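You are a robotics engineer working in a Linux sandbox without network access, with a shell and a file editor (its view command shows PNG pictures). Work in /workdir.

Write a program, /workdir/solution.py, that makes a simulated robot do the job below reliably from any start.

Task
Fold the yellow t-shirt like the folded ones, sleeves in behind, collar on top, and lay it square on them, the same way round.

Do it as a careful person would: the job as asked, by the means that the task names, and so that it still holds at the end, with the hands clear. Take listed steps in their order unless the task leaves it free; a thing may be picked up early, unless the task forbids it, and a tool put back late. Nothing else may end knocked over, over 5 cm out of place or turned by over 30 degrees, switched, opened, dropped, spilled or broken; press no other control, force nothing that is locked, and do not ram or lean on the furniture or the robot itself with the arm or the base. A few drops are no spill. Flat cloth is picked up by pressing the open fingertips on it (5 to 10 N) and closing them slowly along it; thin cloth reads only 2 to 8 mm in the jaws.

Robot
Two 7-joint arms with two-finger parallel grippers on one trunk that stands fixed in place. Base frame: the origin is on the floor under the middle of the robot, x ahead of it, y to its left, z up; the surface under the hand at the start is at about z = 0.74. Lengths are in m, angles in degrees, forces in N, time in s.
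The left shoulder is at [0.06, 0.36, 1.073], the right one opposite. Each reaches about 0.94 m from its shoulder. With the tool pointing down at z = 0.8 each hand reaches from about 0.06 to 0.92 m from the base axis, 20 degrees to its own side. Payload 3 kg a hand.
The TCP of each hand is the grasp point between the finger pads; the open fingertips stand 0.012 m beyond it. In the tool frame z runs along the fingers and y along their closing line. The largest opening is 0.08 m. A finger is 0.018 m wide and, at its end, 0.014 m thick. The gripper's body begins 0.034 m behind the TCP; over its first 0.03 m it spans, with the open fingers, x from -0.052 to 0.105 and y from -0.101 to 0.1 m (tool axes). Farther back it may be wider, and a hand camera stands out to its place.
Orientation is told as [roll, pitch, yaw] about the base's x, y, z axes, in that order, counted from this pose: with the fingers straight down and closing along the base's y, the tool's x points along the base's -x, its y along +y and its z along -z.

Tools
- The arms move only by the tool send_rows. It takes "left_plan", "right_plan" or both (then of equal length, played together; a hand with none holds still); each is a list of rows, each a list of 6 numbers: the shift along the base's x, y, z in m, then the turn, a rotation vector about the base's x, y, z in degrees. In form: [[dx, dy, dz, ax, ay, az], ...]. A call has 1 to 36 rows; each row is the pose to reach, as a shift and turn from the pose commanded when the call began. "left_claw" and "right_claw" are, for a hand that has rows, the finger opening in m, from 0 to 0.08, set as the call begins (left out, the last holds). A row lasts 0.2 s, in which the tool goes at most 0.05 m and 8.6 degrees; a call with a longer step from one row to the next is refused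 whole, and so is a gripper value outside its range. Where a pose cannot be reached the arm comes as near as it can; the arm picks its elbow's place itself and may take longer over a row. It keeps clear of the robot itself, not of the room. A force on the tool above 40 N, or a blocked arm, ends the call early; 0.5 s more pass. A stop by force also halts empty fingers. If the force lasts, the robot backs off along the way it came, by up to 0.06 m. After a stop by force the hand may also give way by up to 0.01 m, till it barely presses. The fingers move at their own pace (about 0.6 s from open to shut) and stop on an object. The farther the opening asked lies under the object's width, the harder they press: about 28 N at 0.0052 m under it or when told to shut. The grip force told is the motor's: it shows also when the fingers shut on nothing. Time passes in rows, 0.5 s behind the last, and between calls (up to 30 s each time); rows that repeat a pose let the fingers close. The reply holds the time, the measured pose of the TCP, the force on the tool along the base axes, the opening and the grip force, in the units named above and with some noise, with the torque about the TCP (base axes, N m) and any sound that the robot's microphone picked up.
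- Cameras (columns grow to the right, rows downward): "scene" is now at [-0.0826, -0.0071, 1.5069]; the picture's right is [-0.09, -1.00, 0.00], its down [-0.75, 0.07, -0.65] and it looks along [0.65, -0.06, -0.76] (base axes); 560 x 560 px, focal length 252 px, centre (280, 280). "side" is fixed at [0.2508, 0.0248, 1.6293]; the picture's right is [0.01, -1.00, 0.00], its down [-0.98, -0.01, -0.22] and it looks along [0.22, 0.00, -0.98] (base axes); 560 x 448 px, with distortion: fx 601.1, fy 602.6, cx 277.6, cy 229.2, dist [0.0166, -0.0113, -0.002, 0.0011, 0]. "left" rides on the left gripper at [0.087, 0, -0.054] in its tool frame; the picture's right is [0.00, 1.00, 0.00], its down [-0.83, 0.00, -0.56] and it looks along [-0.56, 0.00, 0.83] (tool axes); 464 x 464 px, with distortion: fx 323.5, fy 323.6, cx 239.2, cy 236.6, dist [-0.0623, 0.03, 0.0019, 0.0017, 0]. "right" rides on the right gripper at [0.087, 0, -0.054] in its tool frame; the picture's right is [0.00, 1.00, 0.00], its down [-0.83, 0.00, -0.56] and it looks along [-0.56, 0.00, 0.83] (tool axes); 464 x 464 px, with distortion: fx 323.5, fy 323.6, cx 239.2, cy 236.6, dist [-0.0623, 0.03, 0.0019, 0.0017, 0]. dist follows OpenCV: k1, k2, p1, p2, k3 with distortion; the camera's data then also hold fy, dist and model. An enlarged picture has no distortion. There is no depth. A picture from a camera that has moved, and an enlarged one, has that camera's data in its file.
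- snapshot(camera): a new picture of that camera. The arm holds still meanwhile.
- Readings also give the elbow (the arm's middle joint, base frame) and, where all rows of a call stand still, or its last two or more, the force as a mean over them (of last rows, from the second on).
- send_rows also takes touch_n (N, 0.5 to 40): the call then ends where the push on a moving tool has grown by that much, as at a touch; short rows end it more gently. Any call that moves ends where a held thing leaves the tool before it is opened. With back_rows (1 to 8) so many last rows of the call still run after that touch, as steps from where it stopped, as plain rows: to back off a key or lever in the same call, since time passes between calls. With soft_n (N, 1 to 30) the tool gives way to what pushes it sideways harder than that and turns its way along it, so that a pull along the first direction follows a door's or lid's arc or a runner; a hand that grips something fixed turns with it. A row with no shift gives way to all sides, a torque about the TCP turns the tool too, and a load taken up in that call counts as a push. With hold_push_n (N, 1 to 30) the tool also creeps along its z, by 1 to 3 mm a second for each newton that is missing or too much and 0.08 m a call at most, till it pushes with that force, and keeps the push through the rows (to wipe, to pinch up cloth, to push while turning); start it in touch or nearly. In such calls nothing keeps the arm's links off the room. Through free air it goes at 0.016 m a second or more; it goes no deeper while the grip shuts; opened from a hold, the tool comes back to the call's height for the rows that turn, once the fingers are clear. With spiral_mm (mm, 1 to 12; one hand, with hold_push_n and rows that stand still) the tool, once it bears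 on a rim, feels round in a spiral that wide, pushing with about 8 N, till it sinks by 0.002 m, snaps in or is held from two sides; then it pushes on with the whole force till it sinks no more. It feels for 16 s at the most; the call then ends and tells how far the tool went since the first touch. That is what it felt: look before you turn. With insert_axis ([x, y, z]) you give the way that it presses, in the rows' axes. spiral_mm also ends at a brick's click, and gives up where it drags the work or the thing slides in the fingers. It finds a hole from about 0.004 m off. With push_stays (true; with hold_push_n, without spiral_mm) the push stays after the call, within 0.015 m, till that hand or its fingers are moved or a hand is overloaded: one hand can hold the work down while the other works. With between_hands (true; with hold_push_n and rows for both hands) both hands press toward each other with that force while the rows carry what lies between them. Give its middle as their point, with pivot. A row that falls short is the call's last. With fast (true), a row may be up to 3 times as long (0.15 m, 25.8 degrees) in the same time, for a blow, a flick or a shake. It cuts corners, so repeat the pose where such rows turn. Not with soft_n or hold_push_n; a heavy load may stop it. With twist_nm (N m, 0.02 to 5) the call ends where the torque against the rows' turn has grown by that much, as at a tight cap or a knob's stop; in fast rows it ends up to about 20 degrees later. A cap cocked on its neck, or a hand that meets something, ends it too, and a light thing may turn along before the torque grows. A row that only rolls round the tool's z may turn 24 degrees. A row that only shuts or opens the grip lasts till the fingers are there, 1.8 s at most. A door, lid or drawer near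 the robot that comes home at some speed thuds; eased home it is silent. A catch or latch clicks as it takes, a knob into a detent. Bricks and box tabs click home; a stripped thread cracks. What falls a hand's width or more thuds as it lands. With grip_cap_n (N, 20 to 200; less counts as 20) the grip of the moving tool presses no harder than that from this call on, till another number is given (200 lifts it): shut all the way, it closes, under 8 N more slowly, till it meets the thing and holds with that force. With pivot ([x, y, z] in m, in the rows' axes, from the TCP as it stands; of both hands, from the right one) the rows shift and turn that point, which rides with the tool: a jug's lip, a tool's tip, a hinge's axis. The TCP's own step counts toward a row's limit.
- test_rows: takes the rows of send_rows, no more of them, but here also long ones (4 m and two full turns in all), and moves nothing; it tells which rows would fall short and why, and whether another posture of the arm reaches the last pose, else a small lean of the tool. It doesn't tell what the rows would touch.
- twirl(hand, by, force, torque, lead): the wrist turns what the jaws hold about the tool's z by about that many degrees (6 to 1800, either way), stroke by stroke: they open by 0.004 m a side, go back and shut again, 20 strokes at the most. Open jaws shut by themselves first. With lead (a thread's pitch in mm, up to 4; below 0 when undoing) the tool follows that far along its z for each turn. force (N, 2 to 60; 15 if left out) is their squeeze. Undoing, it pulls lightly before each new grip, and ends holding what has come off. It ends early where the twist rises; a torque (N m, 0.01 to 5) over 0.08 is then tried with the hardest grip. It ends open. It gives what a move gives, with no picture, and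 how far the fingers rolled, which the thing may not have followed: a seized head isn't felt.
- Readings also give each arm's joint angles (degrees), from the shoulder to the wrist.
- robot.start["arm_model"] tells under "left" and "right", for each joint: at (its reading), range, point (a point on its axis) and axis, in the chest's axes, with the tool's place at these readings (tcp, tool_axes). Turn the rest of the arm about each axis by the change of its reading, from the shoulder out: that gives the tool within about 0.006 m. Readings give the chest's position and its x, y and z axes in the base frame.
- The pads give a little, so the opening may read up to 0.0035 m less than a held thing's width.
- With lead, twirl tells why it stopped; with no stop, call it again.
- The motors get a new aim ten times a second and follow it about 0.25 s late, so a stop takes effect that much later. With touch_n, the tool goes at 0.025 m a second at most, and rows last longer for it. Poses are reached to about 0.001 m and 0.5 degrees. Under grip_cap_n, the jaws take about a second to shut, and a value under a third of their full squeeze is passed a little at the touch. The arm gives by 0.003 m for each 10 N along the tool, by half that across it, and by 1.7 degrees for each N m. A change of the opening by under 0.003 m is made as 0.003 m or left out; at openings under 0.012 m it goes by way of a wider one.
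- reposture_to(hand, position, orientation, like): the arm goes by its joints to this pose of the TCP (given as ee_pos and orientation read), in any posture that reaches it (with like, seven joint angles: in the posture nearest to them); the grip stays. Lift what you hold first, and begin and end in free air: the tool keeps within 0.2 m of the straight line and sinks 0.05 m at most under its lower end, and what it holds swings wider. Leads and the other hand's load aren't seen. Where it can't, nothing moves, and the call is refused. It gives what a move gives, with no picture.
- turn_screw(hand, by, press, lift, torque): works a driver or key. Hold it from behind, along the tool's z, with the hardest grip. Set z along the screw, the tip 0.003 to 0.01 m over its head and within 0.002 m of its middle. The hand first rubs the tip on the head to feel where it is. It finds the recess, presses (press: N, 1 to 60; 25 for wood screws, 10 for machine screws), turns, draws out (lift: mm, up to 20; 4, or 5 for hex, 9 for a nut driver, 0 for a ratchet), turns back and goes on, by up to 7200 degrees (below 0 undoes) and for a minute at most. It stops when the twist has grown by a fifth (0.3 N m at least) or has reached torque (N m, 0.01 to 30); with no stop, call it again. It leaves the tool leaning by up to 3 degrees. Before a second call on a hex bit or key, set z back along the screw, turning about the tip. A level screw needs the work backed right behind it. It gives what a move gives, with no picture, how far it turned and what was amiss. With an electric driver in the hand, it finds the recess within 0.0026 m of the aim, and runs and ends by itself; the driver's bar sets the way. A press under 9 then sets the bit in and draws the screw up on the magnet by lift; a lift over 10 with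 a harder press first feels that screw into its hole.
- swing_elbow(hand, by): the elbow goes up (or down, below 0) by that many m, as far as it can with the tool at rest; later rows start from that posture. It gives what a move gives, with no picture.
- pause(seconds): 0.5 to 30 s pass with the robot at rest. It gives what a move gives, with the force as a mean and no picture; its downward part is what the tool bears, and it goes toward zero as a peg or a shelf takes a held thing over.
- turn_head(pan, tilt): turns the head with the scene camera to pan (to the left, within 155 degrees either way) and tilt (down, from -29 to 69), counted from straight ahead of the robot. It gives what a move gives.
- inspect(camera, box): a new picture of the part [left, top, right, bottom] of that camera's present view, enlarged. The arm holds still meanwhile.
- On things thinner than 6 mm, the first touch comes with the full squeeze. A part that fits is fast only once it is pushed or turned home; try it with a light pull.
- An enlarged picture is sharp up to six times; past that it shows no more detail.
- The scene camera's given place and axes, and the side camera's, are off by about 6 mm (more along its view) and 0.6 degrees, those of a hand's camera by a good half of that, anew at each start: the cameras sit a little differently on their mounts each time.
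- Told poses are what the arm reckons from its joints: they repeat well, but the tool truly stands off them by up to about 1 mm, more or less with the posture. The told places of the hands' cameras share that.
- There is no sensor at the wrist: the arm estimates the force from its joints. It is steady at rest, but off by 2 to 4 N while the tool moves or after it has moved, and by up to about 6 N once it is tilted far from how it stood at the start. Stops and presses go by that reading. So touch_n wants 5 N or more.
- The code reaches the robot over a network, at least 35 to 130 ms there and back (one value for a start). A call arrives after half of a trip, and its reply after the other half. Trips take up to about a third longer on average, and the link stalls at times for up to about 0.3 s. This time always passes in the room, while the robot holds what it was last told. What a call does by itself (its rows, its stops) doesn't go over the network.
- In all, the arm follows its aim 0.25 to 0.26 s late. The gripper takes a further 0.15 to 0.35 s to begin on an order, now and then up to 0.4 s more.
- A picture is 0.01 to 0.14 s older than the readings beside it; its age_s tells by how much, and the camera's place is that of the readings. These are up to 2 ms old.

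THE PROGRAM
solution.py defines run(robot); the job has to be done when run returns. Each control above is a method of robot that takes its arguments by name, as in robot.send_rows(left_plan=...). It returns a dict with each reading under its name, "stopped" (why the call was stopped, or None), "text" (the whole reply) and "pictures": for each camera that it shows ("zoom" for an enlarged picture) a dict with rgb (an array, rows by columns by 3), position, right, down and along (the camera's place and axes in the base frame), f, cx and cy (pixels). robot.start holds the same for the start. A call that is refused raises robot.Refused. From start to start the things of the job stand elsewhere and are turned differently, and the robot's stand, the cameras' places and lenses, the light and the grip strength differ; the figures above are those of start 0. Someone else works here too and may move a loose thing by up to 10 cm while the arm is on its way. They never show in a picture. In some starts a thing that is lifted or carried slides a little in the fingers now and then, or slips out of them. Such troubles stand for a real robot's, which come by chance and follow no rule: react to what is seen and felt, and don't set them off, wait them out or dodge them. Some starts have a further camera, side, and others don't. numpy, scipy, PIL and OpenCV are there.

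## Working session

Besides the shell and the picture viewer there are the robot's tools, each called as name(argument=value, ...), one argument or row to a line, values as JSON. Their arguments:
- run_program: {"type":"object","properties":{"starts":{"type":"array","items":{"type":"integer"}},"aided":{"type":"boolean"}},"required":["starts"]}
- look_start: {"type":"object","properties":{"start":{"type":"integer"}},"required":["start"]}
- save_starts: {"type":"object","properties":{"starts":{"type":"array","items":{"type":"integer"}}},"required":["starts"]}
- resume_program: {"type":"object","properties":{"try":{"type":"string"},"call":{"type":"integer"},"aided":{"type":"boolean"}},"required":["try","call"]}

Start 0 reads:
clock: 0.0
left_ee_pos: [0.531, 0.218, 0.9809]
left_orientation: [0.1, 0.0, 0.0]
left_wrist_force: [0.0, 0.0, 0.0]
left_moment: [0.0, 0.0, 0.0]
left_finger_gap: 0.0799
left_grip_force: 0.0
left_joint angles: [11.8, -2.5, 5.0, 135.9, 0.1, 46.6, 16.7]
left_elbow: [0.1249, 0.3388, 1.392]
right_ee_pos: [0.572, -0.2154, 1.0161]
right_orientation: [0.0, 0.0, 0.0]
right_wrist_force: [0.0, 0.0, 0.0]
right_moment: [0.0, 0.0, 0.0]
right_finger_gap: 0.0799
right_grip_force: 0.2
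right_joint angles: [11.3, 0.9, 4.5, 126.0, -0.1, 53.1, 15.8]
right_elbow: [0.1437, -0.3371, 1.3879]
chest position: [0.0001, -0.0001, 1.0728]
chest axes: [[1.0, 0.0004, 0.0], [-0.0004, 1.0, 0.0], [0.0, 0.0, 1.0]]
head pan, tilt: [-5.0, 49.1]
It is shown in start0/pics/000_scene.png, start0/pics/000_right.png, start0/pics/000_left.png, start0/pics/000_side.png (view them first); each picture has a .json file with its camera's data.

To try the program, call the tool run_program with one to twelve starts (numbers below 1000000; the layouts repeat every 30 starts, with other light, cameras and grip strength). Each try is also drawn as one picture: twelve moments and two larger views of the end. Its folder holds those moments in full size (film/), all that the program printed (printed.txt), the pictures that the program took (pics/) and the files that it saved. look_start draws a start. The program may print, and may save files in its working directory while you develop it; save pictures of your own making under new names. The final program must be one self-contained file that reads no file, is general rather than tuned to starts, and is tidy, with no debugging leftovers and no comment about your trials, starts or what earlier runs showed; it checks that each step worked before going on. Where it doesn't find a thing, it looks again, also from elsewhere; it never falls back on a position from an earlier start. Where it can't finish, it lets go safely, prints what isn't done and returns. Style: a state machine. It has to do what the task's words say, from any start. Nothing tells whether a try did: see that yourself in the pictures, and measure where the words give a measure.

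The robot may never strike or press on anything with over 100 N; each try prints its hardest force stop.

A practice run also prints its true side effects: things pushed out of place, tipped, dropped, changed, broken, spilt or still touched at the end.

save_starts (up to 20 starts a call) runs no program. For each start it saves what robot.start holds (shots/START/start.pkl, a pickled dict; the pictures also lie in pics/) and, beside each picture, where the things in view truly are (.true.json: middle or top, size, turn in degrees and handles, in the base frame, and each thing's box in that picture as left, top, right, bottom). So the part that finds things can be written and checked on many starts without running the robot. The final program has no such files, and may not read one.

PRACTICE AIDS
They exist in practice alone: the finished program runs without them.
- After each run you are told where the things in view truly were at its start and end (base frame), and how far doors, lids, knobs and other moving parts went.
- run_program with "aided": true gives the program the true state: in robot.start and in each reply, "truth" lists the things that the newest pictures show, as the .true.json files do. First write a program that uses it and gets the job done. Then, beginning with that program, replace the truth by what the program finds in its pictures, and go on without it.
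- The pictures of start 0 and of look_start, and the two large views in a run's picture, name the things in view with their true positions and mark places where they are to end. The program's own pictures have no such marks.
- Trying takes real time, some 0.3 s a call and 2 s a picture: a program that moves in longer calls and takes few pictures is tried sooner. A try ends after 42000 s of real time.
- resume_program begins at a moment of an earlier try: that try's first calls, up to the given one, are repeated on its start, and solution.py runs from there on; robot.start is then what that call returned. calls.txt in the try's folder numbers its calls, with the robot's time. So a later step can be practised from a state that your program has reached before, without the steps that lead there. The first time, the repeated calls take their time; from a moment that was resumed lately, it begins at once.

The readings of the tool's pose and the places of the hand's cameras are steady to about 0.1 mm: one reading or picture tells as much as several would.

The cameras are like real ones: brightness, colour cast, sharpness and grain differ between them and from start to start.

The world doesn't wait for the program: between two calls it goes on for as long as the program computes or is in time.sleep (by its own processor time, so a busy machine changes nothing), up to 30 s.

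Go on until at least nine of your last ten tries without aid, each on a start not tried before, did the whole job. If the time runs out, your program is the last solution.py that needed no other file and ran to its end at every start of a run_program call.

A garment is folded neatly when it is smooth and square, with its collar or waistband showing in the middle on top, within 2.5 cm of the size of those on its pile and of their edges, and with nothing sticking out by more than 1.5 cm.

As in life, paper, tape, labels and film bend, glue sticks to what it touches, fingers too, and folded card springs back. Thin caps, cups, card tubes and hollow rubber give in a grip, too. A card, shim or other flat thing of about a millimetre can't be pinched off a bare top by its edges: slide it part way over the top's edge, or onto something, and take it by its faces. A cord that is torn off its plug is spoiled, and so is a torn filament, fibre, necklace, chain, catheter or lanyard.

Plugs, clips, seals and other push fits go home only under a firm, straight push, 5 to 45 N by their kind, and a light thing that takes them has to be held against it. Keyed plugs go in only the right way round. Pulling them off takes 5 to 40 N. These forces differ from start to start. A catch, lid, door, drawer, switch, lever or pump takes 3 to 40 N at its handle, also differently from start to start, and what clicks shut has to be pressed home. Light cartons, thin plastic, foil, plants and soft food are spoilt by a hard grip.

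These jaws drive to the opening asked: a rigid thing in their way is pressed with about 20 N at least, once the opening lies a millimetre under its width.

```bash
cd /workdir; ls -laR . | head -50; cat start0/pics/*.json; nproc; free -g; python3 -V; pip list 2>/dev/null
```

```text
.:
total 16
drwxr-xr-x  4 agent agent 4096 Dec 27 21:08 .
drwxr-xr-x 22 root  root  4096 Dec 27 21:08 ..
drwxr-xr-x  2 agent agent 4096 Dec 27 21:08 pics
drwxr-xr-x  3 agent agent 4096 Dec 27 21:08 start0

./pics:
total 8
drwxr-xr-x 2 agent agent 4096 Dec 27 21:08 .
drwxr-xr-x 4 agent agent 4096 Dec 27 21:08 ..

./start0:
total 12
drwxr-xr-x 3 agent agent 4096 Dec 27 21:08 .
drwxr-xr-x 4 agent agent 4096 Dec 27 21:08 ..
drwxr-xr-x 2 agent agent 4096 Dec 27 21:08 pics

./start0/pics:
total 1164
drwxr-xr-x 2 agent agent   4096 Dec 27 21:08 .
drwxr-xr-x 3 agent agent   4096 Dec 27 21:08 ..
-rw-r--r-- 1 agent agent    270 Jan  1  1970 000_left.json
-rw-r--r-- 1 agent agent 216763 Jan  1  1970 000_left.png
-rw-r--r-- 1 agent agent    268 Jan  1  1970 000_right.json
-rw-r--r-- 1 agent agent 300813 Jan  1  1970 000_right.png
-rw-r--r-- 1 agent agent    199 Jan  1  1970 000_scene.json
-rw-r--r-- 1 agent agent 354963 Jan  1  1970 000_scene.png
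-rw-r--r-- 1 agent agent    273 Jan  1  1970 000_side.json
-rw-r--r-- 1 agent agent 287460 Jan  1  1970 000_side.png
{"position": [0.443, 0.2188, 1.0356], "right": [0.0004, 1.0, 0.0018], "down": [0.8272, -0.0014, 0.5619], "along": [0.5619, 0.0013, -0.8272], "f": 323.5, "cx": 239.2, "cy": 236.6, "fy": 323.6, "dist": [-0.0623, 0.03, 0.0019, 0.0017, 0], "model": "radial", "age_s": 0.029}{"position": [0.486, -0.2152, 1.07], "right": [-0.0008, 1.0, -0.0006], "down": [0.8275, 0.0009, 0.5616], "along": [0.5616, -0.0, -0.8275], "f": 323.5, "cx": 239.2, "cy": 236.6, "fy": 323.6, "dist": [-0.0623, 0.03, 0.0019, 0.0017, 0], "model": "radial", "age_s": 0.041}{"position": [-0.0826, -0.0071, 1.5069], "right": [-0.086, -0.9963, 0.0], "down": [-0.7532, 0.0651, -0.6545], "along": [0.6521, -0.0563, -0.756], "f": 251.5, "cx": 280.0, "cy": 280.0, "age_s": 0.024}{"position": [0.2508, 0.0248, 1.6293], "right": [0.0057, -1.0, 0.0], "down": [-0.9756, -0.0055, -0.2196], "along": [0.2195, 0.0012, -0.9756], "f": 601.1, "cx": 277.6, "cy": 229.2, "fy": 602.6, "dist": [0.0166, -0.0113, -0.002, 0.0011, 0], "model": "radial", "age_s": 0.117}2
               total        used        free      shared  buff/cache   available
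Mem:               3           0           3           0           0           3
Swap:              0           0           0
Python 3.13.15
```

View /workdir/start0/pics/000_scene.png

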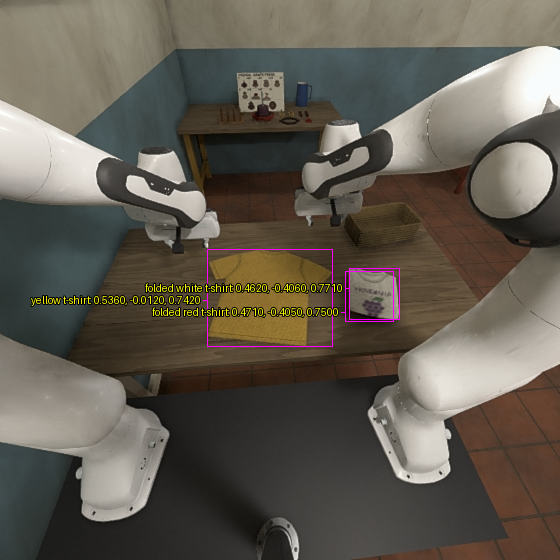

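View /workdir/start0/pics/000_side.png

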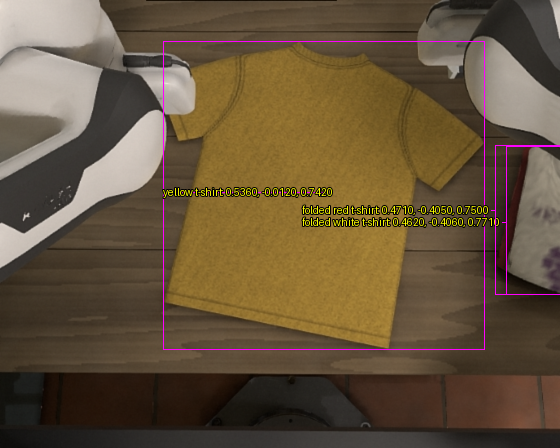

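View /workdir/start0/pics/000_left.png

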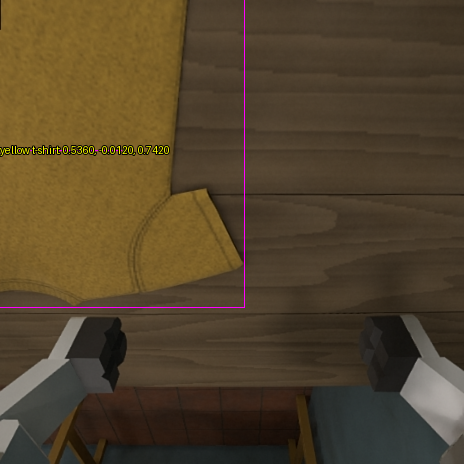

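View /workdir/start0/pics/000_right.png

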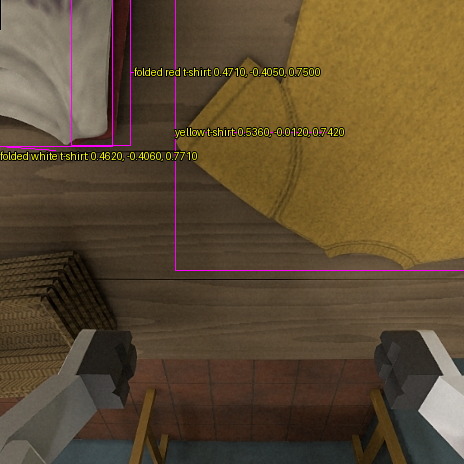

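save_starts(
  starts=[0,1,2,3,4,5,6,7,8,9,10,11,12,13,14,15,16,17,18,19],
)

```text
shots/0: start.pkl, pics/000_scene.true.json, pics/000_right.true.json, pics/000_left.true.json, pics/000_side.true.json
shots/1: start.pkl, pics/000_scene.true.json, pics/000_right.true.json, pics/000_left.true.json, pics/000_side.true.json
shots/2: start.pkl, pics/000_scene.true.json, pics/000_right.true.json, pics/000_left.true.json, pics/000_side.true.json
shots/3: start.pkl, pics/000_scene.true.json, pics/000_right.true.json, pics/000_left.true.json, pics/000_side.true.json
shots/4: start.pkl, pics/000_scene.true.json, pics/000_right.true.json, pics/000_left.true.json, pics/000_side.true.json
shots/5: start.pkl, pics/000_scene.true.json, pics/000_right.true.json, pics/000_left.true.json, pics/000_side.true.json
shots/6: start.pkl, pics/000_scene.true.json, pics/000_right.true.json, pics/000_left.true.json, pics/000_side.true.json
shots/7: start.pkl, pics/000_scene.true.json, pics/000_right.true.json, pics/000_left.true.json, pics/000_side.true.json
shots/8: start.pkl, pics/000_scene.true.json, pics/000_right.true.json, pics/000_left.true.json, pics/000_side.true.json
shots/9: start.pkl, pics/000_scene.true.json, pics/000_right.true.json, pics/000_left.true.json, pics/000_side.true.json
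shots/10: start.pkl, pics/000_scene.true.json, pics/000_right.true.json, pics/000_left.true.json, pics/000_side.true.json
shots/11: start.pkl, pics/000_scene.true.json, pics/000_right.true.json, pics/000_left.true.json, pics/000_side.true.json
shots/12: start.pkl, pics/000_scene.true.json, pics/000_right.true.json, pics/000_left.true.json, pics/000_side.true.json
shots/13: start.pkl, pics/000_scene.true.json, pics/000_right.true.json, pics/000_left.true.json, pics/000_side.true.json
shots/14: start.pkl, pics/000_scene.true.json, pics/000_right.true.json, pics/000_left.true.json, pics/000_side.true.json
shots/15: start.pkl, pics/000_scene.true.json, pics/000_right.true.json, pics/000_left.true.json, pics/000_side.true.json
shots/16: start.pkl, pics/000_scene.true.json, pics/000_right.true.json, pics/000_left.true.json, pics/000_side.true.json
shots/17: start.pkl, pics/000_scene.true.json, pics/000_right.true.json, pics/000_left.true.json, pics/000_side.true.json
shots/18: start.pkl, pics/000_scene.true.json, pics/000_right.true.json, pics/000_left.true.json, pics/000_side.true.json
shots/19: start.pkl, pics/000_scene.true.json, pics/000_right.true.json, pics/000_left.true.json, pics/000_side.true.json
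```

```bash
cd /workdir; ls -R shots/0; cat shots/0/pics/000_scene.true.json; echo; python3 -c "
import pickle,numpy as np
s=pickle.load(open('shots/0/start.pkl','rb'))
for k,v in s.items():
    if k=='pictures':
        for c,p in v.items(): print(c,{a:(b.shape if a=='rgb' else b) for a,b in p.items()})
    else: print(k,v)
"; python3 -c "
import cv2,scipy,numpy,PIL;print(cv2.__version__,scipy.__version__,numpy.__version__,PIL.__version__)"; python3 -c "import matplotlib"; python3 -c "import mujoco"
```

```text
shots/0:
pics
start.pkl

shots/0/pics:
000_left.json
000_left.png
000_left.true.json
000_right.json
000_right.png
000_right.true.json
000_scene.json
000_scene.png
000_scene.true.json
000_side.json
000_side.png
000_side.true.json
{"time_s": 0.0, "things": [{"name": "yellow t-shirt", "centre": [0.536, -0.012, 0.742], "corners": [[0.277, -0.13, 0.742], [0.6, -0.282, 0.743], [0.698, 0.213, 0.743], [0.341, 0.196, 0.742]], "top_z": 0.748, "own_corners": [[0.277, -0.13, 0.742], [0.341, 0.196, 0.742], [0.698, 0.213, 0.743], [0.6, -0.282, 0.743]], "lies_open": 1.0, "neck": [0.735, -0.051, 0.742], "box": [207, 249, 332, 346]}, {"name": "folded white t-shirt", "centre": [0.462, -0.406, 0.771], "size": [0.189, 0.229, 0.021], "yaw": -108.0, "tilt": 0, "foot_top_z": [0.761, 0.782], "box": [349, 268, 399, 319]}, {"name": "folded red t-shirt", "centre": [0.471, -0.405, 0.75], "size": [0.189, 0.229, 0.021], "yaw": -110.0, "tilt": 0, "foot_top_z": [0.738, 0.762], "box": [345, 271, 393, 321]}]}
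stopped None
text clock: 0.0
left_ee_pos: [0.531, 0.218, 0.9809]
left_orientation: [0.1, 0.0, 0.0]
left_wrist_force: [0.0, 0.0, 0.0]
left_moment: [0.0, 0.0, 0.0]
left_finger_gap: 0.0799
left_grip_force: 0.0
left_joint angles: [11.8, -2.5, 5.0, 135.9, 0.1, 46.6, 16.7]
left_elbow: [0.1249, 0.3388, 1.392]
right_ee_pos: [0.572, -0.2154, 1.0161]
right_orientation: [0.0, 0.0, 0.0]
right_wrist_force: [0.0, 0.0, 0.0]
right_moment: [0.0, 0.0, 0.0]
right_finger_gap: 0.0799
right_grip_force: 0.2
right_joint angles: [11.3, 0.9, 4.5, 126.0, -0.1, 53.1, 15.8]
right_elbow: [0.1437, -0.3371, 1.3879]
chest position: [0.0001, -0.0001, 1.0728]
chest axes: [[1.0, 0.0004, 0.0], [-0.0004, 1.0, 0.0], [0.0, 0.0, 1.0]]
head pan, tilt: [-5.0, 49.1]
clock 0.0
left_ee_pos [0.531, 0.218, 0.9809]
left_orientation [0.1, 0.0, 0.0]
left_wrist_force [0.0, 0.0, 0.0]
left_moment [0.0, 0.0, 0.0]
left_finger_gap 0.0799
left_grip_force 0.0
left_joint angles [11.8, -2.5, 5.0, 135.9, 0.1, 46.6, 16.7]
left_elbow [0.1249, 0.3388, 1.392]
right_ee_pos [0.572, -0.2154, 1.0161]
right_orientation [0.0, 0.0, 0.0]
right_wrist_force [0.0, 0.0, 0.0]
right_moment [0.0, 0.0, 0.0]
right_finger_gap 0.0799
right_grip_force 0.2
right_joint angles [11.3, 0.9, 4.5, 126.0, -0.1, 53.1, 15.8]
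right_elbow [0.1437, -0.3371, 1.3879]
chest position [0.0001, -0.0001, 1.0728]
chest axes [[1.0, 0.0004, 0.0], [-0.0004, 1.0, 0.0], [0.0, 0.0, 1.0]]
head pan, tilt [-5.0, 49.1]
scene {'position': array([-0.0826, -0.0071,  1.5069]), 'right': array([-0.086 , -0.9963,  0.    ]), 'down': array([-0.7532,  0.0651, -0.6545]), 'along': array([ 0.6521, -0.0563, -0.756 ]), 'f': 251.5, 'cx': 280.0, 'cy': 280.0, 'age_s': 0.024, 'rgb': (560, 560, 3)}
right {'position': array([ 0.486 , -0.2152,  1.07  ]), 'right': array([-8.e-04,  1.e+00, -6.e-04]), 'down': array([0.8275, 0.0009, 0.5616]), 'along': array([ 0.5616, -0.    , -0.8275]), 'f': 323.5, 'cx': 239.2, 'cy': 236.6, 'fy': 323.6, 'dist': array([-0.0623,  0.03  ,  0.0019,  0.0017,  0.    ]), 'model': 'radial', 'age_s': 0.041, 'rgb': (464, 464, 3)}
left {'position': array([0.443 , 0.2188, 1.0356]), 'right': array([4.0e-04, 1.0e+00, 1.8e-03]), 'down': array([ 0.8272, -0.0014,  0.5619]), 'along': array([ 0.5619,  0.0013, -0.8272]), 'f': 323.5, 'cx': 239.2, 'cy': 236.6, 'fy': 323.6, 'dist': array([-0.0623,  0.03  ,  0.0019,  0.0017,  0.    ]), 'model': 'radial', 'age_s': 0.029, 'rgb': (464, 464, 3)}
side {'position': array([0.2508, 0.0248, 1.6293]), 'right': array([ 0.0057, -1.    ,  0.    ]), 'down': array([-0.9756, -0.0055, -0.2196]), 'along': array([ 0.2195,  0.0012, -0.9756]), 'f': 601.1, 'cx': 277.6, 'cy': 229.2, 'fy': 602.6, 'dist': array([ 0.0166, -0.0113, -0.002 ,  0.0011,  0.    ]), 'model': 'radial', 'age_s': 0.117, 'rgb': (448, 560, 3)}
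arm_model {'left': {'at': [11.84, -2.51, 4.97, 135.94, 0.1, 46.57, 16.71], 'range': [[-164.0, 164.0], [-99.0, 99.0], [-164.0, 164.0], [6.0, 174.0], [-164.0, 164.0], [-33.0, 179.0], [-209.0, 119.0]], 'point': [[0.06, 0.36, 0.0], [0.06, 0.36, 0.0], [0.0465, 0.3628, 0.3157], [0.1254, 0.339, 0.3193], [0.4468, 0.2428, 0.1151], [0.4468, 0.2428, 0.1151], [0.5311, 0.2177, 0.0081]], 'axis': [[0.0, 0.0, -1.0], [0.2051, 0.9787, 0.0], [0.0429, -0.009, -0.999], [0.289, 0.9573, 0.0038], [-0.6958, 0.2074, 0.6876], [0.2878, 0.9577, 0.0025], [-0.0004, -0.0024, 1.0]], 'slides': [False, False, False, False, False, False, False], 'tcp': [0.5312, 0.2179, -0.0919], 'tool_axes': [[-1.0, 0.0004, -0.0004], [0.0004, 1.0, 0.0024], [0.0004, 0.0024, -1.0]]}, 'right': {'at': [11.27, 0.87, 4.48, 126.05, -0.1, 53.09, 15.79], 'range': [[-164.0, 164.0], [-99.0, 99.0], [-164.0, 164.0], [6.0, 174.0], [-164.0, 164.0], [-33.0, 179.0], [-209.0, 119.0]], 'point': [[0.06, -0.36, 0.0], [0.06, -0.36, 0.0], [0.0647, -0.3591, 0.316], [0.1441, -0.3367, 0.3147], [0.4872, -0.2397, 0.15], [0.4872, -0.2397, 0.15], [0.5719, -0.2157, 0.043]], 'axis': [[0.0, 0.0, 1.0], [-0.1955, 0.9807, 0.0], [0.0149, 0.003, 0.9999], [-0.2715, 0.9624, 0.0012], [0.7693, 0.2178, -0.6006], [-0.2725, 0.9622, -0.0001], [-0.0001, -0.0002, -1.0]], 'slides': [False, False, False, False, False, False, False], 'tcp': [0.5719, -0.2157, -0.057], 'tool_axes': [[-1.0, -0.0004, 0.0001], [-0.0004, 1.0, -0.0002], [-0.0001, -0.0002, -1.0]]}}
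4.12.0 1.16.1 2.3.5 12.3.0Traceback (most recent call last):
  File "<string>", line 1, in <module>
    import matplotlib
ModuleNotFoundError: No module named 'matplotlib'
```

save_starts(
  starts=[20,21,22,23,24,25,26,27,28,29,30,31,32,33,34,35,36,37,38,39],
)

```text
shots/20: start.pkl, pics/000_scene.true.json, pics/000_right.true.json, pics/000_left.true.json, pics/000_side.true.json
shots/21: start.pkl, pics/000_scene.true.json, pics/000_right.true.json, pics/000_left.true.json, pics/000_side.true.json
shots/22: start.pkl, pics/000_scene.true.json, pics/000_right.true.json, pics/000_left.true.json, pics/000_side.true.json
shots/23: start.pkl, pics/000_scene.true.json, pics/000_right.true.json, pics/000_left.true.json, pics/000_side.true.json
shots/24: start.pkl, pics/000_scene.true.json, pics/000_right.true.json, pics/000_left.true.json, pics/000_side.true.json
shots/25: start.pkl, pics/000_scene.true.json, pics/000_right.true.json, pics/000_left.true.json, pics/000_side.true.json
shots/26: start.pkl, pics/000_scene.true.json, pics/000_right.true.json, pics/000_left.true.json, pics/000_side.true.json
shots/27: start.pkl, pics/000_scene.true.json, pics/000_right.true.json, pics/000_left.true.json, pics/000_side.true.json
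shots/28: start.pkl, pics/000_scene.true.json, pics/000_right.true.json, pics/000_left.true.json, pics/000_side.true.json
shots/29: start.pkl, pics/000_scene.true.json, pics/000_right.true.json, pics/000_left.true.json, pics/000_side.true.json
shots/30: start.pkl, pics/000_scene.true.json, pics/000_right.true.json, pics/000_left.true.json, pics/000_side.true.json
shots/31: start.pkl, pics/000_scene.true.json, pics/000_right.true.json, pics/000_left.true.json, pics/000_side.true.json
shots/32: start.pkl, pics/000_scene.true.json, pics/000_right.true.json, pics/000_left.true.json, pics/000_side.true.json
shots/33: start.pkl, pics/000_scene.true.json, pics/000_right.true.json, pics/000_left.true.json, pics/000_side.true.json
shots/34: start.pkl, pics/000_scene.true.json, pics/000_right.true.json, pics/000_left.true.json, pics/000_side.true.json
shots/35: start.pkl, pics/000_scene.true.json, pics/000_right.true.json, pics/000_left.true.json, pics/000_side.true.json
shots/36: start.pkl, pics/000_scene.true.json, pics/000_right.true.json, pics/000_left.true.json, pics/000_side.true.json
shots/37: start.pkl, pics/000_scene.true.json, pics/000_right.true.json, pics/000_left.true.json, pics/000_side.true.json
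shots/38: start.pkl, pics/000_scene.true.json, pics/000_right.true.json, pics/000_left.true.json, pics/000_side.true.json
shots/39: start.pkl, pics/000_scene.true.json, pics/000_right.true.json, pics/000_left.true.json, pics/000_side.true.json
```

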